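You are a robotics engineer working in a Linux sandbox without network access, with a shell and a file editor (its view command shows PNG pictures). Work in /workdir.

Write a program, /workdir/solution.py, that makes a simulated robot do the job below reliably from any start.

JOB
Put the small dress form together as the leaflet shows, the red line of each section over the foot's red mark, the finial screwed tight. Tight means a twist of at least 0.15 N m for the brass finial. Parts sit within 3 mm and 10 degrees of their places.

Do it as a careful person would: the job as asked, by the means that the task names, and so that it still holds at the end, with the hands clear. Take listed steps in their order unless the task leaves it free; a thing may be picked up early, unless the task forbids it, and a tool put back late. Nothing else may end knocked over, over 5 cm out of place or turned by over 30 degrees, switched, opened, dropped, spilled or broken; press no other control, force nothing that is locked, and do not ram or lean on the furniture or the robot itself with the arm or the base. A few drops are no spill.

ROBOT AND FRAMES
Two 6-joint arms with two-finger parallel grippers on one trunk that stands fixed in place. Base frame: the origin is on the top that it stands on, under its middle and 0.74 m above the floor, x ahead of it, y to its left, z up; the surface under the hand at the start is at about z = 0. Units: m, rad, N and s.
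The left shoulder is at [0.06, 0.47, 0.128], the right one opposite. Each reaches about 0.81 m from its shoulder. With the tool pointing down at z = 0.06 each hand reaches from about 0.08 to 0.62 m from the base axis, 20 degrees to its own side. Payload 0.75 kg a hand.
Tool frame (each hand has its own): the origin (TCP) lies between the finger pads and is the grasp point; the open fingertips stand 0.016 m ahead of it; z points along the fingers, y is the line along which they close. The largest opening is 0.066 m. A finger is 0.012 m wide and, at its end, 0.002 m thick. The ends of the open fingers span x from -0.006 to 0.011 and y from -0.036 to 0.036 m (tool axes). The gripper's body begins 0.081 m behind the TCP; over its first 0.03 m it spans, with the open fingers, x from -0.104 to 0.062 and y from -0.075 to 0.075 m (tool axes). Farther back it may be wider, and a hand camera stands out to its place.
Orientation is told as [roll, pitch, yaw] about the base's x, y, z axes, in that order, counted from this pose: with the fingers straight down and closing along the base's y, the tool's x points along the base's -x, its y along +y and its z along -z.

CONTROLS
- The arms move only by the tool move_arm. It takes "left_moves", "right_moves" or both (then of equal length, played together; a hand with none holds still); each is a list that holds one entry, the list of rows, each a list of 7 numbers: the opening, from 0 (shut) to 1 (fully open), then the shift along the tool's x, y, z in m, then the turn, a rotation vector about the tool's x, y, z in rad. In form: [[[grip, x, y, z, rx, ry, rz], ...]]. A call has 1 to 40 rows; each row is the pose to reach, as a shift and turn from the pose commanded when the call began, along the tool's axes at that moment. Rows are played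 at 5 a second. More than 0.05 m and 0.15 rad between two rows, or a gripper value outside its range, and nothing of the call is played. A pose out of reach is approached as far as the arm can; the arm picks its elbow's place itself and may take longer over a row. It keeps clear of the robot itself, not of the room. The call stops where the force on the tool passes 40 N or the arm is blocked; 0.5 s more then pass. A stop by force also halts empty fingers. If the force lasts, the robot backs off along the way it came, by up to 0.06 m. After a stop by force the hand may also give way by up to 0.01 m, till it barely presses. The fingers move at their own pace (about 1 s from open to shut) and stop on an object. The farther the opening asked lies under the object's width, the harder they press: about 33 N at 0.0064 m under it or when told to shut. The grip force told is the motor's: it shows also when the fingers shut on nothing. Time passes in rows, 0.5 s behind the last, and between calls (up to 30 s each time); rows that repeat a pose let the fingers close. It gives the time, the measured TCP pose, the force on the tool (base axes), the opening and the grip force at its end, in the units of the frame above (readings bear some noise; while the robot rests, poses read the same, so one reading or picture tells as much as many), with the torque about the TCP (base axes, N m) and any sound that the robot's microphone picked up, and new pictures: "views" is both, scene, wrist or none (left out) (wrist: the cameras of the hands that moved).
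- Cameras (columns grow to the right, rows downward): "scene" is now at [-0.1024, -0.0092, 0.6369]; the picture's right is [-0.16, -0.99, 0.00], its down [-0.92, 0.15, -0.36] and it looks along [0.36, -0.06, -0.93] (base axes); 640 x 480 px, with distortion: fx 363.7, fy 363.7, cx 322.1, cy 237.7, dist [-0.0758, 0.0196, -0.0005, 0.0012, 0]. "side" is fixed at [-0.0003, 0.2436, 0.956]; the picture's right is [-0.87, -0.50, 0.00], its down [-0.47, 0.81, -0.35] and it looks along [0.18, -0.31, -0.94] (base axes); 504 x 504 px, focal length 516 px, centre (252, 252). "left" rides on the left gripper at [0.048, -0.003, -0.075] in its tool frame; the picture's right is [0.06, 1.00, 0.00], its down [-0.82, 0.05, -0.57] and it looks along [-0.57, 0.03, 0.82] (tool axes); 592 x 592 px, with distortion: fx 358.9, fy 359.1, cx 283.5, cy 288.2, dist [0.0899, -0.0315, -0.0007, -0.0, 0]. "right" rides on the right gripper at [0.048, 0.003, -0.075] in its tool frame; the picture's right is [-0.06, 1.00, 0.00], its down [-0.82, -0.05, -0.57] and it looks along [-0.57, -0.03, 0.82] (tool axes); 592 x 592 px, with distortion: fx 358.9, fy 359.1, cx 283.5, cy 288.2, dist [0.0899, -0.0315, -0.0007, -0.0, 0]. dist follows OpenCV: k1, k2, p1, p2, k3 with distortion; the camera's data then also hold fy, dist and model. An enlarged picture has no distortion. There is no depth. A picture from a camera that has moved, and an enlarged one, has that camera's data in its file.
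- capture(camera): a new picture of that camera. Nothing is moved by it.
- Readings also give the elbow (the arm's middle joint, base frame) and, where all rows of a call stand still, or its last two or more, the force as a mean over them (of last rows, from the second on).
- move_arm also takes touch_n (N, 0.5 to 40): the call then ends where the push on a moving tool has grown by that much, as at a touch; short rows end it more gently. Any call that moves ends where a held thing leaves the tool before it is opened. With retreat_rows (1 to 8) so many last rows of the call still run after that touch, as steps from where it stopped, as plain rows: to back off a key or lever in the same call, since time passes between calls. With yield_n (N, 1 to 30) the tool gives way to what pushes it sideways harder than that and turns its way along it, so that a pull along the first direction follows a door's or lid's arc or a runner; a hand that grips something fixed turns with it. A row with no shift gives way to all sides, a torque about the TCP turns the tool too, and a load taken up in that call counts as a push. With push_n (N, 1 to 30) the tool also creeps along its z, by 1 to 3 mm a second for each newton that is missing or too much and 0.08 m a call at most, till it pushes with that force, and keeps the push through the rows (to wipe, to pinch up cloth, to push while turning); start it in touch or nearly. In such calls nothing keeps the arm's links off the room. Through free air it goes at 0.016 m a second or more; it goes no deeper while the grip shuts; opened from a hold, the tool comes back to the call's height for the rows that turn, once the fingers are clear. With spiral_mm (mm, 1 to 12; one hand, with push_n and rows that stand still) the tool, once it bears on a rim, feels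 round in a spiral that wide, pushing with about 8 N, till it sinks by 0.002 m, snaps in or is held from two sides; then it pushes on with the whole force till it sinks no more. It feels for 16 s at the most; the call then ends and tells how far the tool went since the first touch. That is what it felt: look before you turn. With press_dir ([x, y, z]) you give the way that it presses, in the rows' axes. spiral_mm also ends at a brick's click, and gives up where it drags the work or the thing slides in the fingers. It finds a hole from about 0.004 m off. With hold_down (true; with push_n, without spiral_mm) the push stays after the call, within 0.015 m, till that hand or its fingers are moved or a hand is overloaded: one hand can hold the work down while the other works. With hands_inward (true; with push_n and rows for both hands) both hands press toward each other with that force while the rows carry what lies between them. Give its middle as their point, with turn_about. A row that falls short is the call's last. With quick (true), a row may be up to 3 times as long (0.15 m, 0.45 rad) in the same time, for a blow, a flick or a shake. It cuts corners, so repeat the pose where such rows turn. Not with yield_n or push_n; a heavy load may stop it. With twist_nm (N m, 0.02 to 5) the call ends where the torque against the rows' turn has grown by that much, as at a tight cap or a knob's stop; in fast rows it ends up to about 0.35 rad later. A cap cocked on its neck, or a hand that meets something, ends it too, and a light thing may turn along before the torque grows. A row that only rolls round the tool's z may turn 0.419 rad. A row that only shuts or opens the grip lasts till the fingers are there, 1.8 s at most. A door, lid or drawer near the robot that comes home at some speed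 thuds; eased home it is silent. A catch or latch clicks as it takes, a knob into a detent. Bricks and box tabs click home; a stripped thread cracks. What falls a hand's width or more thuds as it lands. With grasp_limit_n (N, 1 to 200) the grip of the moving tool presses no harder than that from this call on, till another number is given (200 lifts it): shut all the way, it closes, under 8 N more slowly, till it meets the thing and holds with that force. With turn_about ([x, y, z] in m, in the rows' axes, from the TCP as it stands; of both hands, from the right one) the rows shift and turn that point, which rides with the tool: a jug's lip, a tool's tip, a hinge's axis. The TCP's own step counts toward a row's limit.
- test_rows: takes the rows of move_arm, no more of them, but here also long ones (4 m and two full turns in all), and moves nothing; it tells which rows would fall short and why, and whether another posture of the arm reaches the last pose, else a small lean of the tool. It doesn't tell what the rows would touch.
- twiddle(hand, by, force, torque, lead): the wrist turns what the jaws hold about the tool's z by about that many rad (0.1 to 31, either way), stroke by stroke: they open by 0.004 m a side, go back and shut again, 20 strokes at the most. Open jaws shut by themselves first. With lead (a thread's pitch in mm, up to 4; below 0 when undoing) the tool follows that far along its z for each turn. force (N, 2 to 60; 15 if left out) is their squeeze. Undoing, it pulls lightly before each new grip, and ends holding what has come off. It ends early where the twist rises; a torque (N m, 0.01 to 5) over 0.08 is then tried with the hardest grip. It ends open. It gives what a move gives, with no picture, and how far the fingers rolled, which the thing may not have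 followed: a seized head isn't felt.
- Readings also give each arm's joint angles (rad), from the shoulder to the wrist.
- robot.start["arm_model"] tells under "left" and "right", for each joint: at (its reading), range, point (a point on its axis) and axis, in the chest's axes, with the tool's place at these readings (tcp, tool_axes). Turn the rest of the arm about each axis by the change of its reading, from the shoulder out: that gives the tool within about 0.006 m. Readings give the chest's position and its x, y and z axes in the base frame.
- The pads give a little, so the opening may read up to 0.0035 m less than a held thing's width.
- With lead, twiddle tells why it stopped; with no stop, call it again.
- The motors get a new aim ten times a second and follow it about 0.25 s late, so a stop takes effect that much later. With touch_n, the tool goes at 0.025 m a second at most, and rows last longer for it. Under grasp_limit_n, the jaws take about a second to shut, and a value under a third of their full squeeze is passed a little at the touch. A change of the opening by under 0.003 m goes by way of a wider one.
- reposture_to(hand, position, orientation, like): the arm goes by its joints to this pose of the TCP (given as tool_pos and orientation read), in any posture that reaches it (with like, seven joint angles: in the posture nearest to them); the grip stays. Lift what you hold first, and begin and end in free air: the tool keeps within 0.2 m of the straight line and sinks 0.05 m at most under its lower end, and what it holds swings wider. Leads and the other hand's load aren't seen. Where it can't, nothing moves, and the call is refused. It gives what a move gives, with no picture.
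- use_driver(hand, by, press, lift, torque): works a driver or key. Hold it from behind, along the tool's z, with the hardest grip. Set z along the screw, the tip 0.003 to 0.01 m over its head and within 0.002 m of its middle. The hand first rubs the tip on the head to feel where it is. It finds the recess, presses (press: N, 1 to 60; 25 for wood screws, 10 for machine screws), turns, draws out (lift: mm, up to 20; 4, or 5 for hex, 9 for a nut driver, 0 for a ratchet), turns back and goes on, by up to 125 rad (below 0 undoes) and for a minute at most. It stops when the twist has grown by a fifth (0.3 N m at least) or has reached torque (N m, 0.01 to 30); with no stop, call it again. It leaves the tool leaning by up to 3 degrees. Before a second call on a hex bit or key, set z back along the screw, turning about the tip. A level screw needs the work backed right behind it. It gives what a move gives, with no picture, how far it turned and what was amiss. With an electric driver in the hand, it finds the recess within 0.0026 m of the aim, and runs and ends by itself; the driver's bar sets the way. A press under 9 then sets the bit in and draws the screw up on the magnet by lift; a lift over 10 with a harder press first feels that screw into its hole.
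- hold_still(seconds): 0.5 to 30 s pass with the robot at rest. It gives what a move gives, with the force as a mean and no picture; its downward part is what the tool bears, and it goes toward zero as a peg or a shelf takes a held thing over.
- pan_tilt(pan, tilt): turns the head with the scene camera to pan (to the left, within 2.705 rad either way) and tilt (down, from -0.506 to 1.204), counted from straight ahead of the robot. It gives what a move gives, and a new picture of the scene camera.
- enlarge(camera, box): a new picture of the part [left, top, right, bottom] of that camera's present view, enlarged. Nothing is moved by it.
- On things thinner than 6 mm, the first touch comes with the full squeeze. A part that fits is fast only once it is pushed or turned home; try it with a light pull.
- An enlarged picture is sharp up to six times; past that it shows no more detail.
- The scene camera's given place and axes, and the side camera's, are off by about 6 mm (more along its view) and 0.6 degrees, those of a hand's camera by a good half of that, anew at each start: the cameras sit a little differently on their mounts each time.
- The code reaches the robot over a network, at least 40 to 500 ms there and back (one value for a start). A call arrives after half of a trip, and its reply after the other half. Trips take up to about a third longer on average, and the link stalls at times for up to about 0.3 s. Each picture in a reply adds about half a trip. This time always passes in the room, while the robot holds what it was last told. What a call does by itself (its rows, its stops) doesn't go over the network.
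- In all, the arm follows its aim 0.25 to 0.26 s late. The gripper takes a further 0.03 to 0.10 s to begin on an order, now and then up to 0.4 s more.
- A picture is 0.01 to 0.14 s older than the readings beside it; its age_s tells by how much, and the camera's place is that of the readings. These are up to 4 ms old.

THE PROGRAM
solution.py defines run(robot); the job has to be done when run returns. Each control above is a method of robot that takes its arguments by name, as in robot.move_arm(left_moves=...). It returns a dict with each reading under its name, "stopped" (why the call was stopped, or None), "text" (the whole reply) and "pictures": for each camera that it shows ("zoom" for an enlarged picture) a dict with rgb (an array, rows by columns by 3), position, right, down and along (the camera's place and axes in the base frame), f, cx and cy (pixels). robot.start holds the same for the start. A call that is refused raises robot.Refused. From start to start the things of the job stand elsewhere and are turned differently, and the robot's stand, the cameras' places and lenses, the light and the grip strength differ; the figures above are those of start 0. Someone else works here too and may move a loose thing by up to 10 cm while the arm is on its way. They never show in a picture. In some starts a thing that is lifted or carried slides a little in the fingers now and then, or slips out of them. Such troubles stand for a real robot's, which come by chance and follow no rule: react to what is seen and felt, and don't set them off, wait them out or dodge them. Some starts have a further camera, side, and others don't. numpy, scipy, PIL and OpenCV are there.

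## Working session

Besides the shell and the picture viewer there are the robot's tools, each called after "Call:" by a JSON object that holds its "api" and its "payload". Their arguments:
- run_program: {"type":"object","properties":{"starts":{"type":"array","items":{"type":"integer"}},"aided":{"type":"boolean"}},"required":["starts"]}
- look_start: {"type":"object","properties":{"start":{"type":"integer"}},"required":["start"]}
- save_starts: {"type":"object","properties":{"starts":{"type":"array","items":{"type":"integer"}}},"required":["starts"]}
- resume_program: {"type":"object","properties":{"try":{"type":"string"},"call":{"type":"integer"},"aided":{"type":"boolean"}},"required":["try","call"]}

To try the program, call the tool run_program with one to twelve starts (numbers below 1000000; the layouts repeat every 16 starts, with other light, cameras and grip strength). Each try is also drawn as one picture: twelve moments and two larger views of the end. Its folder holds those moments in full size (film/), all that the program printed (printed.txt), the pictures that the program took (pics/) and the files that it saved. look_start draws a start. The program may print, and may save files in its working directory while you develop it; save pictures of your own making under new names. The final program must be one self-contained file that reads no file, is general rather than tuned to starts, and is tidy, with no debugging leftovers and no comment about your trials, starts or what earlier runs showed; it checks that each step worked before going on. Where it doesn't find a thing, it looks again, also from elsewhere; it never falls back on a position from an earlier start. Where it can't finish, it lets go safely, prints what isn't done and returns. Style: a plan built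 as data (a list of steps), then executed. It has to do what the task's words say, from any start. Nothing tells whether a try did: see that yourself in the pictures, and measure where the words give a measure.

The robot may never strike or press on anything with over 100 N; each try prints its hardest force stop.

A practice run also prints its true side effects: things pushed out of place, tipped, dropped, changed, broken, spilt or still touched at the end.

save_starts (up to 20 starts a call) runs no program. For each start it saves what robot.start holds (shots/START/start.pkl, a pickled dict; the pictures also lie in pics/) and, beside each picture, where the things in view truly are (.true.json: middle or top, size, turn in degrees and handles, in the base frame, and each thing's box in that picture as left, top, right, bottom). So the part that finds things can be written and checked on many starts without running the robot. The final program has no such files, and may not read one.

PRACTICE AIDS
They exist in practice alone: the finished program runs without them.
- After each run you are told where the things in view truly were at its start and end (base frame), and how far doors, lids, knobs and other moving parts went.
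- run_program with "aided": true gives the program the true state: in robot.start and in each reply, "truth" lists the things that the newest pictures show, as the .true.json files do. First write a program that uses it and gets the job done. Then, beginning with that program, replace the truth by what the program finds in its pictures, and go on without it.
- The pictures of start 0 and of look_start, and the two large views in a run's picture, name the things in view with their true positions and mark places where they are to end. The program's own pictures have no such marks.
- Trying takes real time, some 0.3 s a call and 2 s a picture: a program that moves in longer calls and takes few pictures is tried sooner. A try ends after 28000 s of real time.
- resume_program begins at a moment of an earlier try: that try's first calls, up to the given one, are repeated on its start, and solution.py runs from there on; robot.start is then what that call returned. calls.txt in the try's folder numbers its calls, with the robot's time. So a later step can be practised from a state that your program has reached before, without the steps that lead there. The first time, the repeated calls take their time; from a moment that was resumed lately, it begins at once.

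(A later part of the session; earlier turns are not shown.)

```bash
cd /workdir && cat src/a_head.py src/b_shapes.py src/i_room.py src/c_things.py
```

```text
"""Assembles the small dress form as its leaflet shows."""
import itertools
from collections.abc import Callable
from contextlib import suppress
from dataclasses import dataclass
from functools import cached_property

import cv2
import numpy as np
from scipy.interpolate import PchipInterpolator
from scipy.spatial import cKDTree
from scipy.spatial.transform import Rotation

MM = 0.001
DEG = np.pi / 180
UP = np.array([0.0, 0.0, 1.0])


# ---------------------------------------------------------------- geometry

def turn(vector):
    return cv2.Rodrigues(np.asarray(vector, float))[0]


def turn_of(R):
    return Rotation.from_matrix(R).as_rotvec()


def about_x(angle):
    c, s = np.cos(angle), np.sin(angle)
    return np.array([[1, 0, 0], [0, c, -s], [0, s, c]])


def about_y(angle):
    c, s = np.cos(angle), np.sin(angle)
    return np.array([[c, 0, s], [0, 1, 0], [-s, 0, c]])


def about_z(angle):
    c, s = np.cos(angle), np.sin(angle)
    return np.array([[c, -s, 0], [s, c, 0], [0, 0, 1]])


def pose(R=None, p=(0, 0, 0)):
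    T = np.eye(4)
    if R is not None:
        T[:3, :3] = R
    T[:3, 3] = p
    return T


def inverse(T):
    return pose(T[:3, :3].T, -T[:3, :3].T @ T[:3, 3])


def apply(T, points):
    return np.asarray(points) @ T[:3, :3].T + T[:3, 3]


def shifted(T, shift):
    return pose(T[:3, :3], T[:3, 3] + shift)


def nudged(T, twist):
    """T after a shift and a turn about its own origin, both in base axes."""
    return pose(turn(twist[3:]) @ T[:3, :3], T[:3, 3] + twist[:3])


def twist_between(A, B):
    return np.r_[B[:3, 3] - A[:3, 3], turn_of(B[:3, :3] @ A[:3, :3].T)]


def norm(v):
    return np.linalg.norm(v, axis=-1)


def unit(v):
    v = np.asarray(v, float)
    return v / np.maximum(norm(v), 1e-12)[..., None]


def wrap(angle, period=2 * np.pi):
    return (angle + period / 2) % period - period / 2


def heading(v):
    return np.arctan2(v[1], v[0])


def level(angle):
    return np.array([np.cos(angle), np.sin(angle), 0.0])


def angle_between(a, b):
    return np.arccos(np.clip(unit(a) @ unit(b), -1, 1))


def swing(a, b):
    """The smallest rotation that takes direction a to direction b."""
    return turn(unit(np.cross(a, b)) * angle_between(a, b))


def lever(reach):
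    """Carries a twist about one point over to a point that lies so far from it."""
    L = np.eye(6)
    L[:3, 3:] = np.cross(reach, np.eye(3))
    return L


def scatter(T, shift, tilt, about):
    """The covariance of T's twist, if it may shift along and turn about the axes of another pose."""
    G = lever(T[:3, 3] - about[:3, 3]) @ np.kron(np.eye(2), about[:3, :3])
    return G * np.r_[np.broadcast_to(shift, 3), np.broadcast_to(tilt, 3)] ** 2 @ G.T


def widest(covariance, reach):
    """The largest spread, in m, that a twist's covariance gives a point so far from its origin."""
    L = lever(reach)[:3]
    return np.sqrt(np.linalg.eigvalsh(L @ covariance @ L.T)[-1])


# ---------------------------------------------------------------- shapes

def thinned(points, spacing):
    points = points.reshape(-1, 3)
    return points[np.unique(np.round(points / spacing), axis=0, return_index=True)[1]]


class Lathe:
    """A round or oval solid. Rings in mm: z, half width, then half depths to the front (-y) and the back."""

    def __init__(self, rings, sharp=(), power=2.0):
        rings = np.array([(list(r) + [r[1]] * 2)[:4] for r in rings], float) * MM
        breaks = sorted({0, len(rings) - 1, *sharp})
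        self.power, self.skins, profile = power, [], []
        angles = np.linspace(0, 2 * np.pi, 96, endpoint=False)
        for first, last in zip(breaks, breaks[1:]):
            part = rings[first:last + 1]
            along = np.r_[0, np.cumsum(norm(np.diff(part[:, :2], axis=0)))]
            dense = PchipInterpolator(along, part)(np.linspace(0, along[-1], int(along[-1] / MM) + 3))
            points = self.surface(dense, angles)
            around = np.roll(points, -1, 1) - np.roll(points, 1, 1)
            self.skins.append((points, unit(np.cross(around, np.gradient(points, axis=0))), unit(around)))
            profile.append(dense)
        self.profile = np.vstack(profile)
        below = [np.tile(-UP, (len(angles), 1))] + [skin[1][-1] for skin in self.skins]
        above = [skin[1][0] for skin in self.skins] + [np.tile(UP, (len(angles), 1))]
        rims = [(skin[0][0], skin[2][0]) for skin in self.skins] + [(self.skins[-1][0][-1], self.skins[-1][2][-1])]
        self.edges = np.vstack([np.stack([*rim, a, b], 1) for rim, a, b in zip(rims, below, above)])
        wide = self.profile.max(0)
        self.box = np.array([[-wide[1], -wide[2], rings[0, 0]], [wide[1], wide[3], rings[-1, 0]]])

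    def surface(self, rings, angles):
        c, s = np.cos(angles), np.sin(angles)
        scale = (abs(c) ** self.power + abs(s) ** self.power) ** (-1 / self.power)
        x, y = rings[:, 1:2] * c * scale, np.where(s < 0, rings[:, 2:3], rings[:, 3:4]) * s * scale
        return np.stack([x, y, rings[:, :1] + 0 * x], -1)

    def depth(self, X):
        """About how deep points lie inside; negative outside."""
        x, y, z = np.moveaxis(X, -1, 0)
        wide, front, back = (np.interp(z, self.profile[:, 0], self.profile[:, k]) for k in (1, 2, 3))
        deep = np.where(y < 0, front, back)
        radius = (abs(x / wide) ** self.power + abs(y / deep) ** self.power) ** (1 / self.power)
        return np.minimum((1 - radius) * deep, np.minimum(z - self.box[0, 2], self.box[1, 2] - z))

    def outline(self, eye):
        """Points where the smooth sides turn away from the eye, and the outline's direction there."""
        found = []
        for points, normals, _ in self.skins:
            facing = np.sum(normals * (eye - points), -1)
            for axis in (0, 1):
                beside = np.roll(facing, -1, axis)
                cross = facing * beside < 0
                if axis == 0:
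                    cross[-1] = False
                t = (facing[cross] / (facing[cross] - beside[cross]))[:, None]
                X, N = (a[cross] * (1 - t) + np.roll(a, -1, axis)[cross] * t for a in (points, normals))
                found.append(np.stack([X, unit(np.cross(N, eye - X)), N, N], 1))
        return np.vstack(found)

    def cloud(self, spacing):
        """Points on the convex hull."""
        z, sizes = self.profile[:, 0], self.profile[:, 1:]
        heights = np.linspace(z[0], z[-1], int(np.ptp(z) / MM) + 2)
        t = (heights[:, None, None] - z[:, None]) / (z - z[:, None] + 1e-12)
        chords = sizes[:, None] + t[..., None] * (sizes - sizes[:, None])
        hull = np.c_[heights, np.where((abs(t - 0.5) < 0.501)[..., None], chords, 0).max((1, 2))]
        ends = [hull[k] * [1, s, s, s] for k in (0, -1) for s in np.arange(0, 1, MM / hull[k, 1])]
        return thinned(self.surface(np.vstack([hull, ends]), np.arange(0, 2 * np.pi, 0.02)), spacing)


class Prism:
    """A solid of rectangular rings in mm: z and a half width, or z, x0, x1, y0, y1."""

    def __init__(self, rings, hollow=False):
        self.rings = np.array([r if len(r) == 5 else (r[0], -r[1], r[1], -r[1], r[1]) for r in rings], float) * MM
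        corners = np.array([[(x0, y0, z), (x1, y0, z), (x1, y1, z), (x0, y1, z)] for z, x0, x1, y0, y1 in self.rings])
        around = np.roll(corners, -1, 1) - corners
        sides = unit(np.cross(around[:-1], np.diff(corners, axis=0))) * (-1 if hollow else 1)
        faces = np.concatenate([np.tile(-UP, (1, 4, 1)), sides, np.tile(UP, (1, 4, 1))])
        lines = [(corners[i, k], around[i, k], faces[i, k], faces[i + 1, k])
                 for i in range(len(corners)) for k in range(4)]
        if not hollow:
            lines += [(corners[i, k], corners[i + 1, k] - corners[i, k], sides[i, k - 1], sides[i, k])
                      for i in range(len(sides)) for k in range(4)]
        self.edges = np.array([(start + run * (j + 0.5) / n, unit(run), a, b) for start, run, a, b in lines
                               for n in [int(np.clip(norm(run) / MM, 1, 150))] for j in range(n)])
        self.corners, self.box = corners, np.array([corners.min((0, 1)), corners.max((0, 1))])

    def side_depth(self, X):
        x, y, z = np.moveaxis(X, -1, 0)
        x0, x1, y0, y1 = (np.interp(z, self.rings[:, 0], self.rings[:, k]) for k in (1, 2, 3, 4))
        return np.minimum(np.minimum(x - x0, x1 - x), np.minimum(y - y0, y1 - y))

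    def depth(self, X):
        return np.minimum(self.side_depth(X), np.minimum(X[..., 2] - self.box[0, 2], self.box[1, 2] - X[..., 2]))

    def outline(self, eye):
        return np.zeros((0, 4, 3))

    def cloud(self, spacing):
        """Points on the faces."""
        c = self.corners
        sides = [(c[i, k - 1], c[i, k], c[i + 1, k], c[i + 1, k - 1]) for i in range(len(c) - 1) for k in range(4)]
        points = []
        for a, b, d, e in [c[0], c[-1], *sides]:
            u = np.linspace(0, 1, int(max(norm(b - a), norm(d - e)) / spacing) + 2)[:, None, None]
            v = np.linspace(0, 1, int(norm(e - a) / spacing) + 2)[:, None]
            points.append(((a + u * (b - a)) * (1 - v) + (e + u * (d - e)) * v).reshape(-1, 3))
        return thinned(np.vstack(points), spacing / 2)


class Shape:
    """Solids with perhaps a square hole along z and a red line down the front of the first solid."""

    def __init__(self, solids, hole=None, red=0.0, spacing=2.5 * MM):
        self.solids, self.hole, self.red = solids, hole, np.zeros((0, 4, 3))
        edges = [s.edges for s in solids] + ([hole.edges] if hole else [])
        if red:
            angles = -np.pi / 2 + np.array([-red, 0, red])
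            band = solids[0].surface(solids[0].profile, angles)
            run = unit(np.gradient(band, axis=0))
            normal = unit(np.cross([1, 0, 0], run[:, 1]))
            left, self.red, right = (np.stack([band[:, k], run[:, k], normal, normal], 1) for k in range(3))
            edges += [left, right]
        self.edges = np.vstack(edges)
        self.box = np.array([np.min([s.box[0] for s in solids], 0), np.max([s.box[1] for s in solids], 0)])
        self.middle = self.box.mean(0)
        self.corners = np.array(list(itertools.product(*self.box.T)))
        self.height = self.box[1, 2]
        self.cloud = np.vstack([s.cloud(spacing) for s in solids])

    def sample(self, count):
        """At most so many points of the cloud."""
        return self.cloud[::len(self.cloud) // count + 1]

    def facing(self, eye):
        """The edges and outlines that face the eye: rows of point, direction and the normals of both faces."""
        toward = unit(eye - self.edges[:, 0])
        front = np.sum(self.edges[:, 2:] * toward[:, None], -1).max(1) > 0.05
        return np.vstack([self.edges[front]] + [s.outline(eye) for s in self.solids])

    def hides(self, X, eye, margin):
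        """Which of the points lie behind this shape, grown by the margin, as seen from the eye."""
        hidden = np.zeros(len(X), bool)
        ray = eye - X + 1e-9
        steps = np.linspace(0.1, 1, 18) ** 2
        for solid in self.solids:
            ends = (solid.box + [[-margin], [margin]] - X[:, None]) / ray[:, None]
            near, far = np.maximum(ends.min(1).max(1), 0), np.minimum(ends.max(1).min(1), 1)
            rows = np.flatnonzero((far > near) & ~hidden)
            if len(rows):
                P = X[rows, None] + ray[rows, None] * (near[rows, None] + (far - near)[rows, None] * steps)[..., None]
                depth = solid.depth(P)
                if self.hole and margin < 0:
                    depth = np.minimum(depth, -self.hole.side_depth(P))
                hidden[rows] = depth.max(1) > -margin
        return hidden


# ---------------------------------------------------------------- keeping clear

LEVERS = np.array([0.45, 0.45, 0.4, 0.15, 0.22, 0.12])  # about how far each joint moves the hand, in m a rad


def strain(q):
    """A cost that grows as joints near their ends or the arm nears a singular posture."""
    if q is None:
        return np.inf
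    return np.sum(np.exp((LOWEST - q) / 0.2) + np.exp((q - HIGHEST) / 0.1))


class Room:
    """All that one hand has to keep off. Poses, by name, may stand in for those of things; None leaves one out."""
    FAR = 38 * MM

    def __init__(self, cell, hand, **poses):
        self.hand, self.cell = hand, cell
        other, = (other for other in cell.hands if other is not hand)
        solids = [(t.shape, poses.get(t.name, t.T)) for t in cell.obstacles() if t is not hand.held]
        solids += cell.fixtures() + [piece[:2] for piece in other.pieces(other.q, other.width)]
        clouds = [apply(T, shape.cloud) for shape, T in solids if T is not None]
        self.tree = cKDTree(np.vstack(clouds + [cell.clutter]), balanced_tree=False, compact_nodes=False)

    def distance(self, X, margin):
        return self.tree.query(X, distance_upper_bound=self.FAR + margin)[0].min() - margin

    def height(self, X):
        X = X[X[:, 2] < 2 * self.FAR]
        return (X[:, 2] - self.cell.floor(X, 2 * MM)).min(initial=np.inf)

    def gaps(self, q, opening, load=None, grasping=False):
        """How much more than they must the load and each piece of the arm keep off everything."""
        pieces, clouds = self.hand.pieces(q, opening), []
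        if load:
            pieces.append((load.shape, self.hand.shoulder.T @ tool_pose(q) @ load.local, 2 * MM))
        for shape, T, margin in reversed(pieces):
            X = apply(T, shape.sample(1500))
            clouds.append(X)
            if grasping and shape in FINGERS.values():
                yield min(self.FAR, 2 * self.distance(X, margin)) if self.height(X) > 0.7 * MM else -1.0
            else:
                yield min(self.FAR, self.distance(X, margin), self.height(X) - margin)
        barred = self.barred(q, np.vstack(clouds[-6:-3])[::2])
        yield -barred if barred > 0 else self.FAR

    def gap(self, q, opening, grasping=False):
        """The least of the empty arm's gaps, or the first that is lacking."""
        least = self.FAR
        for gap in self.gaps(q, opening, grasping=grasping):
            least = min(least, gap)
            if least < 0:
                break
        return least

    def barred(self, q, X):
        """How deep points of the hand, where the readings put them, lie in the space that the robot keeps it out of."""
        hand = self.hand
        links = [hand.base @ T for T in link_poses(q - hand.linkage.error(q))]
        X = apply(links[3] @ inverse(hand.shoulder.T @ tool_pose(q)), X)
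        own = [(shape, links[link], margin) for link, shape, margin in BODY[:2]]
        own += [(PEDESTAL, hand.base, 4 * MM), (MAST, np.eye(4), 4 * MM)]
        return max(solid.depth(apply(inverse(T), X)).max() + margin
                   for shape, T, margin in own for solid in shape.solids)

    def gap_along(self, A, B, opening):
        line = self.hand.line(A, B, 18 * MM + apart(A, B) / 20)
        gap = -1.0 if line is None else self.FAR
        for q in [] if line is None else line:
            if gap > 0:
                gap = min(gap, self.gap(q, opening, grasping=True))
        return gap

    def standoff(self, T, opening):
        """The gap that is kept on the way between the tool's pose and the best place to come from, and that place."""
        back = unit(np.cross(T[:3, 1], UP))
        back *= np.sign(back @ (T[:3, 0] * 0.1 - T[:3, 2]))
        best = (-1.0, T)
        for rank, way in enumerate([-T[:3, 2] * 55 * MM, UP * 60 * MM, back * 50 * MM + UP * 8 * MM]):
            if best[0] < 5 * MM:
                gap = self.gap_along(T, shifted(T, way), opening) * 0.7 ** rank
                best = max(best, (gap, shifted(T, way)), key=lambda option: option[0])
        return best

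    def route(self, goal, opening, load, margin):
        """Lines of joint angles to the goal that keep the margin, or at need half of it, except near their ends.

        There a piece of the arm may touch nothing just because another piece is close to something.
        """
        hand, random, share = self.hand, self.cell.random, 1.0
        ends = [(q, np.fromiter(self.gaps(q, opening, load), float) - 2 * MM) for q in (hand.q, goal)]
        ends = [(q, np.minimum(gaps, max(gaps.min(), 6 * MM))) for q, gaps in ends]

        def free(q):
            needed = np.min([gaps + 0.12 * norm((q - end) * LEVERS) for end, gaps in ends], 0).clip(max=margin)
            return all(gap > min(need, share * need) for gap, need in zip(self.gaps(q, opening, load), needed))

        def steps(a, b):
            return np.linspace(a, b, int(norm((a - b) * LEVERS) / (6 * MM + share * margin / 2)) + 2)[1:]

        def grow(tree, target):
            """Extends the nearest branch toward the target while that is free, and returns it."""
            branch = tree[norm(([branch[-1] for branch in tree] - target) * LEVERS).argmin()]
            for q in itertools.takewhile(free, steps(branch[-1], target)):
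                branch = [*branch, q]
                tree.append(branch)
            return branch

        trees, beacons = ([[hand.q]], [[goal]]), np.array([hand.q, goal, hand.joints(hand.rest)])
        for trial in range(500):
            side, spread = trial % 2, min(0.004 * trial, 0.12) * random.random() / LEVERS
            around = (random.dirichlet([1, 1, 0.6]) @ beacons if random.random() < 0.4
                      else trees[side][random.integers(len(trees[side]))][-1])
            one = grow(trees[side], np.clip(around + random.normal(0, spread), LOWEST + 0.1, HIGHEST - 0.1)
                       if trial else goal)
            other = grow(trees[1 - side], one[-1])
            if np.allclose(one[-1], other[-1]):
                way, lines = (one + other[-2::-1])[::1 - 2 * side], []
                while len(way) > 1:
                    last = next(k for k in range(len(way) - 1, 0, -1)
                                if k == 1 or all(map(free, random.permutation(steps(way[0], way[k])))))
                    lines, way = [*lines, np.linspace(way[0], way[last], 25)], way[last:]
                return lines
            share = max(0.5, share - 0.002)
        raise Trouble(f"the {hand.side} hand has no free way")


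# ---------------------------------------------------------------- the things on the table
# Each has z up its axis from its underside, and its front (the red line) toward -y.

def bored(rings, sharp=(), power=2.0, red=0.0, floor=None):
    top = rings[-1][0]
    mouth = [(0, 7.9), (1.5, 6.4)] if floor is None else [(floor, 6.4)]
    return Shape([Lathe(rings, sharp, power)], Prism([*mouth, (top - 1.5, 6.4), (top, 7.9)], hollow=True), red)


SHAPES = {
    "foot": bored([(0, 57.7), (7.8, 58), (12, 55.1), (15.7, 38.1), (21.6, 21.8), (25.9, 17.9), (40, 18)],
                  sharp=(1, 2, 5), red=0.1, floor=12),
    "pole": Shape([Prism([(0, 4.5), (3, 6), (258.2, 6), (261.8, 3.1)]), Lathe([(30, 17), (34, 17)]),
                   Lathe([(261.8, 2.9), (272.3, 2.9)])]),
    "column": bored([(0, 16), (3.8, 16), (7, 12.5), (12, 14.2), (18, 14.8), (24, 14.3), (29, 12.2), (32, 16), (36, 16)],
                    sharp=(1, 2, 6, 7)),
    "hip": bored([(0, 43.1, 26.7, 28.1), (9.9, 43.2, 26.5, 28.8), (19.8, 43.2, 26.5, 29), (29.7, 42, 26.2, 25.4),
                  (39.5, 39.4, 25.5, 23.3), (50, 35.1, 24.1, 23.6)], power=2.34, red=0.09),
    "waist": bored([(0, 35.1, 24.1, 23.5), (8.9, 31.6, 22.7, 19.8), (18.8, 29.6, 21.9, 19.9), (29.7, 31, 22.6, 20.7),
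                    (42, 34.1, 24.9, 22.1)], power=2.34, red=0.09),
    "bust": bored([(0, 34.1, 24.9, 22), (9.9, 36, 29.1, 22.6), (21.8, 37.4, 32, 23.4), (33.6, 39, 30.3, 23.6),
                   (44.5, 41.5, 25.3, 22.7), (52.4, 45.1, 21, 19.7), (57.4, 44.4, 18.5, 18.2), (62.3, 39.5, 16.5, 16.7),
                   (66.3, 31.6, 15.3, 15.6), (71, 16.9, 14, 14.6)], power=2.34, red=0.09),
    "neck": bored([(0, 13.5), (10, 12.6), (20, 13.6)]),
    "plate": bored([(0, 15), (0.8, 15.9), (8, 16), (9, 15)], sharp=(1, 2)),
    "finial": Shape([Lathe([(0, 9.7), (3, 10), (5.3, 8.1), (9, 11.4), (13, 13.4), (17, 13.1), (20, 13.2), (23, 10.3),
                            (26, 6), (30.4, 2.3)], sharp=(1, 2))]),
    "section board": Shape([Prism([(0.3, -95, 95, -135, 135), (7.8, -95, 95, -135, 135)])], spacing=4 * MM),
    "pole board": Shape([Prism([(0.3, -85, 85, -145, 145), (7.8, -85, 85, -145, 145)])], spacing=4 * MM),
    "leaflet": Shape([Prism([(0, -210, 210, -95, -94), (265, -210, 210, 52, 53)])], spacing=8 * MM),
}
RESTS = Shape([Prism([(z + end, -20, 20, -20, -6) for end in (-6, 6)]) for z in (78.5, 214.5)])  # in the pole's frame

# Brightness, redness and yellowness as logarithms relative to the table's: lowest and highest.
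COLOURS = {
    "black": ((-2.0, -0.14, -0.13), (-0.35, 0.04, 0.05)),
    "wood": ((-0.4, 0.12, 0.18), (0.5, 0.25, 0.34)),
    "canvas": ((-0.55, -0.01, 0.065), (0.45, 0.09, 0.17)),
    "dark wood": ((-1.2, 0.14, 0.06), (-0.3, 0.45, 0.33)),
    "brass": ((-1.0, 0.13, 0.38), (0.4, 0.4, 1.5)),
    "red": ((-1.2, 0.5, -0.2), (0.3, 2.0, 0.3)),
    "paper": ((0.25, -0.06, -0.14), (1.2, 0.06, 0.06)),
    "steel": ((-0.7, -0.08, -0.1), (0.8, 0.05, 0.04)),
}


@dataclass
class Looks:
    """The colour that marks a thing and all that it shows, the tilts it can rest in and its turns to try (degrees)."""
    mark: str
    colours: tuple
    tilts: tuple
    turns: range


BOARD = Looks("wood", ("wood", "canvas"), (0,), range(0, 180, 2))
SECTION = Looks("canvas", ("canvas", "wood", "red", "black"), (0, 90, -90, 180), range(0, 360, 18))
TURNED_WOOD = Looks("dark wood", ("dark wood", "black"), (0, 90), range(0, 180, 18))
LOOKS = {
    "foot": Looks("black", ("black", "red"), (0,), range(0, 360, 10)),
    "pole": Looks("brass", ("steel", "brass"), (90,), range(0, 360, 2)),
    "bust": SECTION, "hip": SECTION, "waist": SECTION, "column": TURNED_WOOD, "plate": TURNED_WOOD,
    "finial": Looks("brass", ("brass",), (0, 76, 139), range(0, 360, 24)),
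    "neck": Looks("canvas", ("canvas", "wood", "black"), (0, 90), range(0, 180, 18)),
    "section board": BOARD, "pole board": BOARD,
    "leaflet": Looks("paper", ("paper",), (0,), range(-150, -30, 3)),
}
FLAT = ("foot", "section board", "pole board", "leaflet")
TABLE = np.array([[-0.07, -0.55], [0.66, 0.55]])


class Thing(Frame):
    def __init__(self, name):
        super().__init__(np.eye(4))
        self.name, self.shape, self.looks = name, SHAPES[name], LOOKS[name]
        self.found, self.front, self.failed, self.tilts = False, 0.0, [], self.looks.tilts

    @property
    def middle(self):
        return apply(self.T, self.shape.middle)
```

```bash
cd /workdir && cat src/p_form.py src/z_plan.py
```

```text
# ---------------------------------------------------------------- the dress form

TIGHT = 0.15  # N m
AWKWARD = 0.85  # the cost of a hold above which the stand is better moved
STROKE = 2.75  # rad of the last joint, either way


@dataclass
class Joint:
    """A part, what it goes onto, and the heights on that at which its underside enters and comes to rest."""
    part: str
    base: str
    entry: float
    seat: float

    @property
    def run(self):
        return self.entry - self.seat

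    @property
    def rise(self):
        """How high over its seat the part is brought before it is lined up."""
        return self.run + (11 if self.part == "finial" else 20) * MM


POLE = Joint("pole", "foot", 40 * MM, 10 * MM)
COLUMN, HIP, WAIST, BUST, NECK, PLATE, FINIAL = (
    Joint(part, "pole", SHAPES["pole"].height, seat * MM) for part, seat in
    [("column", 34), ("hip", 70), ("waist", 120), ("bust", 162), ("neck", 233), ("plate", 253), ("finial", 262)])


class Builder(Worker):
    def __init__(self, robot):
        super().__init__(robot)
        self.foot, self.pole = self.cell.foot, self.cell.pole
        self.entered, self.pushed_by, self.pushed_for = None, np.zeros(3), None

    def seats(self, joint):
        return [self.things[joint.base].T @ pose(about_z(k * np.pi / 2), UP * joint.seat) for k in range(4)]

    def goals(self, joint):
        """The poses in which the part sits right."""
        return [T for T in self.seats(joint) if not len(SHAPES[joint.part].red) or T[:3, 0] @ self.foot.T[:3, 0] > 0.7]

    def nearest_goal(self, joint):
        return min(self.goals(joint), key=lambda goal: apart(goal, self.things[joint.part].T))

    def height_on(self, joint, play=3.5 * MM):
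        """How high over its seat the part is, or None if it isn't in line with it."""
        miss = inverse(self.nearest_goal(joint)) @ self.things[joint.part].T
        if norm(miss[:2, 3]) < play and norm(turn_of(miss[:3, :3])) < 12 * DEG:
            return miss[2, 3]

    def seated(self, joint):
        thing, height = self.things[joint.part], self.height_on(joint)
        return thing.found and thing.parent is self.things[joint.base] and height is not None and abs(height) < 2.5 * MM

    def pin_on(self, joint, down):
        """Takes in that the part is on its base, to within their play, and perhaps all the way down."""
        thing, goal = self.things[joint.part], self.nearest_goal(joint)
        self.belief.pin(thing, self.things[joint.base], goal, [0.4 * MM, 0.4 * MM, 0.3 * MM if down else 1],
                        np.array([0.9, 0.9, 2.5]) * DEG, thing.T)

    def loosen_stand(self, amount):
        """Allows for the foot having slid and the pole having rocked in it."""
        foot, pole, shift, tilt = self.foot, self.pole, amount * MM, amount * DEG
        self.belief.loosen(foot, np.array([1, 1, 0.02]) * shift, np.array([0.02, 0.02, 0.7]) * tilt, foot.T)
        if pole.parent is foot:
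            self.belief.loosen(pole, 0.1 * MM, np.array([0.25, 0.25, 1]) * tilt, foot.T @ pose(None, UP * POLE.entry))

    def stack(self):
        return self.cell.riding_on(self.foot)

    def line_up(self, hand, joint, from_head):
        """Measures the held part and what it goes onto."""
        cell, base = self.cell, self.things[joint.base]
        views = [self.check_hold(hand)]
        if from_head:
            views.append(cell.close_up(hand.held.middle, apply(base.T, UP * (joint.entry - 25 * MM))))
        seen = []
        for view in views:
            seen.append(cell.sight(view, base))
            cell.look(view, [t for t in self.stack() if t is not base] + [hand.held] * (view.camera is cell.scene))
        if from_head and True not in seen:
            if False in seen or cell.sight(cell.close_up(self.foot.middle), self.foot) is False:
                raise Trouble(f"the {base.name} isn't where it was")

    def bring_over(self, hand, joint, yaw=0.0):
        """Brings the held part just over its entry. Returns the tool's pose for each height over the seat."""
        thing, base = hand.held, self.things[joint.base]
        hold, room = Hold(hand, inverse(thing.local), hand.width), Room(self.cell, hand)
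        options = cheapest([(hold.strain(goal, joint.rise) + apart(goal, thing.T), goal) for goal in self.goals(joint)],
                           lambda goal: hold.risk(room, shifted(goal, UP * 5 * MM), joint.rise - 5 * MM), 4)
        if not options:
            raise Trouble(f"the {thing.name} can't be fitted as it is held")
        seat = inverse(base.T) @ options[0][1] @ pose(about_z(yaw))

        def tool_at(height):
            return base.T @ shifted(seat, UP * height) @ inverse(thing.local)

        self.travel(hand, tool_at(joint.rise))
        self.line_up(hand, joint, from_head=True)
        hand.settle(tool_at(joint.run + 8 * MM), 2 * MM, 2, thing.local[:3, 3], [1, 1, 0.5])
        self.line_up(hand, joint, from_head=joint.part == "pole")
        hand.settle(tool_at(joint.run + 4 * MM), 0.8 * MM, 5, thing.local[:3, 3], [1, 1, 0.3])
        return tool_at

    def slide_on(self, hand, joint):
        """Threads the held part, turned a little either way if it catches, and takes it down to its seat."""
        inside = max(joint.run - 20 * MM, 0)
        for yaw in (0, 6 * DEG, -6 * DEG):
            tool_at = self.bring_over(hand, joint, yaw)
            self.entered = joint
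            hand.glide(tool_at(inside), 0.15, free=False)
            self.loosen_stand(1)
            self.line_up(hand, joint, from_head=False)
            height = self.height_on(joint, 5 * MM)
            if height is not None and height < inside + 4.5 * MM:
                break
            hand.glide(shifted(hand.T, UP * 30 * MM))
            self.entered = None
        else:
            raise Trouble(f"the {joint.part} doesn't go on")
        self.pin_on(joint, down=False)
        for _ in range(2):
            height = (inverse(self.nearest_goal(joint)) @ hand.held.T)[2, 3]
            if height > 1.5 * MM:
                hand.glide(tool_at(-0.5 * MM), 0.3, free=False)
        self.let_go(hand, self.things[joint.base])
        self.entered = None

    def check_seat(self, hand, joint):
        """Raises unless the part that the hand has let go shows on its seat."""
        cell, thing = self.cell, self.things[joint.part]
        self.pin_on(joint, down=True)
        self.belief.loosen(thing, np.array([0.3, 0.3, 2]) * MM, 1 * DEG, thing.T)
        self.loosen_stand(2)
        near = cell.sight(cell.capture(hand), thing)
        self.withdraw(hand)
        view = cell.close_up(thing.middle, apply(self.things[joint.base].T, UP * joint.seat))
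        cell.look(view, [other for other in self.stack() if other is not thing])
        if not cell.sight(view, thing) and not near:
            self.belief.attach(thing, None)
            thing.found = False
        if not self.seated(joint):
            raise Trouble(f"the {thing.name} doesn't sit on its place")
        self.pin_on(joint, down=True)

    def find_on_base(self, joint):
        """Looks whether a part that was lost has come to rest on its base."""
        thing, base = self.things[joint.part], self.things[joint.base]
        view = self.cell.close_up(*(apply(base.T, UP * z) for z in (joint.seat, joint.entry + thing.shape.height)))
        self.loosen_stand(2)
        self.cell.look(view, self.stack())
        hiders, fits = self.cell.hiders(view, thing), []
        heights = np.unique(np.maximum(joint.run - np.array([0, 3.5 * MM, 7 * MM, 12 * MM, joint.run]), 0))
        for seat, height in itertools.product(self.seats(joint), heights):
            T = shifted(seat, UP * height)
            sighting = view.fit(thing.shape, T, T, scatter(T, 1.5 * MM, 4 * DEG, T), hiders)
            fits.append((likeness(view, thing, sighting, hiders) - 0.05 * (height > 0), T))
        score, T = max(fits, key=lambda fit: fit[0])
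        if score > 0.55:
            self.belief.put(thing, T, base)
            self.belief.loosen(thing, 1.5 * MM, 4 * DEG, T)
            thing.found, thing.front = True, 0.0
            self.cell.sight(view, thing)

    def locate(self, joint):
        thing = self.things[joint.part]
        if not thing.found and norm((thing.middle - self.foot.middle)[:2]) < 60 * MM:
            self.find_on_base(joint)
        self.check_table()
        if not thing.found:
            self.search(thing)
        self.confirm_front(thing)

    def awkwardness(self, joint, shift=0.0):
        """The cost of the best hold that has room to fit the part, were the stand shifted."""
        poses = {thing.name: shifted(thing.T, shift) if thing in self.stack() else None for thing in self.cell.found()}
        chooser = Chooser(self.cell, self.things[joint.part], **poses)
        givings = chooser.givings([shifted(self.goals(joint)[0], shift)], joint.rise)
        options = cheapest(givings, lambda hold, goal: 0 if chooser.risk(hold, goal, joint.rise) < 3 else np.inf, 1)
        return options[0][0] if options else np.inf

    def bring_within_reach(self, joint):
        """Pushes the foot a little where the part is hard to fit otherwise, minding the parts that come later."""
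        def pushes():
            for shift in self.shifts(self.foot):
                cost = self.awkwardness(joint, shift) if norm(self.pushed_by + shift) < 43 * MM else np.inf
                if cost < now:
                    cost += sum(min(self.awkwardness(other, shift), 4) for other in later)
                    yield cost + norm(shift) / 0.07, before, shift

        later = [other for other in (WAIST, BUST, FINIAL) if other.seat > joint.seat]
        now, before = self.awkwardness(joint), self.foot.middle
        if now == np.inf or now > AWKWARD and self.pushed_for is not joint and norm(self.pushed_by) < 20 * MM:
            self.pushed_for = joint
            try:
                self.push(self.foot, pushes())
            finally:
                self.pushed_by += self.foot.middle - before

    def stand_up(self, joint):
        """A section that has fallen over is too wide for the fingers, so it is tipped till it stands."""
        thing = self.things[joint.part]
        for _ in range(6):
            if thing.looks is not SECTION or thing.T[2, 2] > 0.7:
                return
            self.help_up(thing)
            self.locate(joint)
        raise Trouble(f"the {thing.name} doesn't stand up")

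    def fetch(self, joint):
        """Takes the part in a hold that can fit it, putting it down between holds as needed. Returns the hand."""
        thing = self.things[joint.part]
        self.bring_within_reach(joint)
        self.stand_up(joint)
        for fair in (3.5, 5, 7, np.inf, np.inf):
            lift = Chooser.LIFT if thing.parent is None else (self.nearest_goal(joint) - thing.T)[2, 3] + joint.rise
            chooser = Chooser(self.cell, thing, lift)
            hold, spot = chooser.choose(self.goals(joint), joint.rise, fair)
            if hold is None:
                self.make_room(thing, chooser.cost_of_taking)
            else:
                self.pick(hold, thing, lift)
                if spot is None:
                    return hold.hand
                self.set_down(hold.hand, spot)
                self.withdraw(hold.hand)
            self.locate(joint)
        raise Trouble(f"no good hold on the {thing.name} was reached")

    def fit(self, joint):
        self.locate(joint)
        if not self.seated(joint):
            hand = self.fetch(joint)
            self.slide_on(hand, joint)
            self.check_seat(hand, joint)

    def start_thread(self, hand, joint):
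        """Sets the held finial on the stud with a light push."""
        thing = hand.held
        for _ in range(3):
            if angle_between(thing.T[:3, 2], -hand.T[:3, 2]) > 6 * DEG or norm(thing.local[:2, 3]) > 4 * MM:
                raise Trouble(f"the {thing.name} sits askew in the fingers")
            tool_at = self.bring_over(hand, joint)
            hand.glide(tool_at(joint.run - 6 * MM), 0.15, free=False)
            self.loosen_stand(1)
            self.line_up(hand, joint, from_head=False)
            height = self.height_on(joint, 2.5 * MM)
            if height is not None and height < joint.run - 2.2 * MM:
                break
            hand.glide(shifted(hand.T, UP * 14 * MM))
        else:
            raise Trouble(f"the {thing.name} doesn't go on")
        self.pin_on(joint, down=False)
        self.belief.attach(thing, self.pole)
        hand.held = None

    def over_finial(self, hand, joint):
        """The tool's pose, at its present roll, for gripping the finial on the stud."""
        T = self.things[joint.part].T
        return pose(swing(hand.T[:3, 2], -self.pole.T[:3, 2]) @ hand.T[:3, :3], apply(T, UP * 22.5 * MM))

    def grip_anew(self, hand, joint, roll=-STROKE):
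        """Opens, rolls back, makes sure that the finial is on the stud and between the fingers, and shuts."""
        thing = self.things[joint.part]
        hand.open_to(40 * MM)
        hand.roll_to(roll)
        self.loosen_stand(1)
        self.belief.loosen(thing, np.array([0.2, 0.2, 1]) * MM, 0.5 * DEG, thing.T)
        if thing in self.cell.look(self.cell.capture(hand), self.stack()) or self.height_on(joint) is None:
            raise Trouble(f"the {thing.name} isn't on the stud")
        hand.settle(self.over_finial(hand, joint), 1.7 * MM, 3)
        hand.open_to(0)
        if not 20 * MM < hand.width < 28.5 * MM:
            raise Trouble(f"the fingers closed to {hand.width / MM:.0f} mm on the {thing.name}")

    def run_down(self, hand, joint):
        """Turns the finial stroke by stroke till it begins to resist."""
        for _ in range(14):
            if hand.roll_to(STROKE, 1.5 * MM, twist_nm=0.12):
                return
            self.things[joint.part].nudge(np.r_[-UP * 0.9 * MM, 0, 0, 0])
            self.grip_anew(hand, joint)
        raise Trouble(f"the {joint.part} doesn't take on the thread")

    def tighten(self, hand, joint):
        """Turns on in slow strokes, bearing down so that the foot holds, till the twist is well over what is asked.

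        The margin is made smaller where the fingers or the foot slip first.
        """
        before = self.foot.T
        for margin in (1.7, 1.7, 1.7, 1.6, 1.5, 1.4, 1.3, 1.3):
            self.grip_anew(hand, joint)
            if angle_between(before[:3, 0], self.foot.T[:3, 0]) > 10 * DEG:
                margin = 1.3
            hand.roll_to(hand.linkage.read[5], 3 * MM)
            resisted = hand.roll_to(hand.linkage.read[5] + 0.6, 0, 0.06, twist_nm=margin * TIGHT)
            self.loosen_stand(7)
            if resisted:
                return
        raise Trouble(f"the {joint.part} doesn't get tight")

    def red_line_errors(self):
        """By how much each section's red line is turned from the foot's mark."""
        return [heading(self.foot.T[:3, :3].T @ thing.T[:3, 0]) for thing in self.stack()[1:] if len(thing.shape.red)]

    def turn_back(self, hand, joint):
        """Tightening turns the form through the play of its square holes. This brings the red lines back."""
        self.grip_anew(hand, joint, hand.linkage.read[5].clip(-STROKE + 0.5, STROKE))
        hand.roll_to(hand.linkage.read[5] + np.clip(np.mean(self.red_line_errors()), -8 * DEG, 0), 0, 0.05)
        self.loosen_stand(4)

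    def screw_on(self, joint):
        thing = self.things[joint.part]
        self.locate(joint)
        if thing.parent is self.pole and self.height_on(joint) is not None:
            hold = Chooser(self.cell, thing, 0).from_above()
            hand = hold.hand
            self.approach(hold, thing)
            self.grip_anew(hand, joint)
        else:
            hand = self.fetch(joint)
            self.start_thread(hand, joint)
        self.run_down(hand, joint)
        self.tighten(hand, joint)
        self.turn_back(hand, joint)
        self.let_go(hand)
        self.check_seat(hand, joint)

    def check_form(self, *joints):
        """Looks the finished form over."""
        self.loosen_stand(1)
        self.cell.look(self.cell.close_up(*(thing.middle for thing in self.stack())), self.stack())
        astray = [joint.part for joint in joints if not self.seated(joint)]
        if astray:
            raise Trouble(f"these aren't seen on their places: {', '.join(astray)}")
        if np.abs(self.red_line_errors()).max() > 10 * DEG:
            raise Trouble("a red line isn't over the foot's mark")

    def recover(self):
        """Gets both hands empty and clear: a part that is on its way down stays there, another is put back."""
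        entered, self.entered = self.entered, None
        for hand in self.hands:
            if hand.held and not entered:
                with suppress(*MISHAPS):
                    self.put_back(hand)
            thing = hand.held
            if thing or hand.grip == 0 or self.between_fingers(hand):
                with suppress(*MISHAPS):
                    self.let_go(hand)
            for _ in range(3):
                with suppress(*MISHAPS):
                    self.withdraw(hand)
            if thing:
                thing.found = False


# ---------------------------------------------------------------- the plan

@dataclass
class Step:
    title: str
    skill: Callable
    arguments: tuple = ()


PLAN = [
    Step("clear the view", Builder.clear_view),
    Step("look over the table", Builder.survey),
    Step("learn the left arm's errors", Builder.calibrate, ("left",)),
    Step("learn the right arm's errors", Builder.calibrate, ("right",)),
    Step("stand the pole in the foot", Builder.fit, (POLE,)),
    Step("slide on the column", Builder.fit, (COLUMN,)),
    Step("slide on the hip section", Builder.fit, (HIP,)),
    Step("slide on the waist section", Builder.fit, (WAIST,)),
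    Step("slide on the bust section", Builder.fit, (BUST,)),
    Step("slide on the neck piece", Builder.fit, (NECK,)),
    Step("slide on the neck plate", Builder.fit, (PLATE,)),
    Step("screw the finial on", Builder.screw_on, (FINIAL,)),
    Step("look the form over", Builder.check_form, (POLE, COLUMN, HIP, WAIST, BUST, NECK, PLATE, FINIAL)),
]
ATTEMPTS = 12


def carry_out(builder, step):
    for _ in range(ATTEMPTS):
        try:
            step.skill(builder, *step.arguments)
            return True
        except MISHAPS as trouble:
            print(f"Trying to {step.title}: {trouble}.")
            builder.recover()
    return False


def run(robot):
    builder = Builder(robot)
    for number, step in enumerate(PLAN):
        if not carry_out(builder, step):
            print("Not done: " + "; ".join(left.title for left in PLAN[number:]) + ".")
            return
    print("The dress form is put together.")
```

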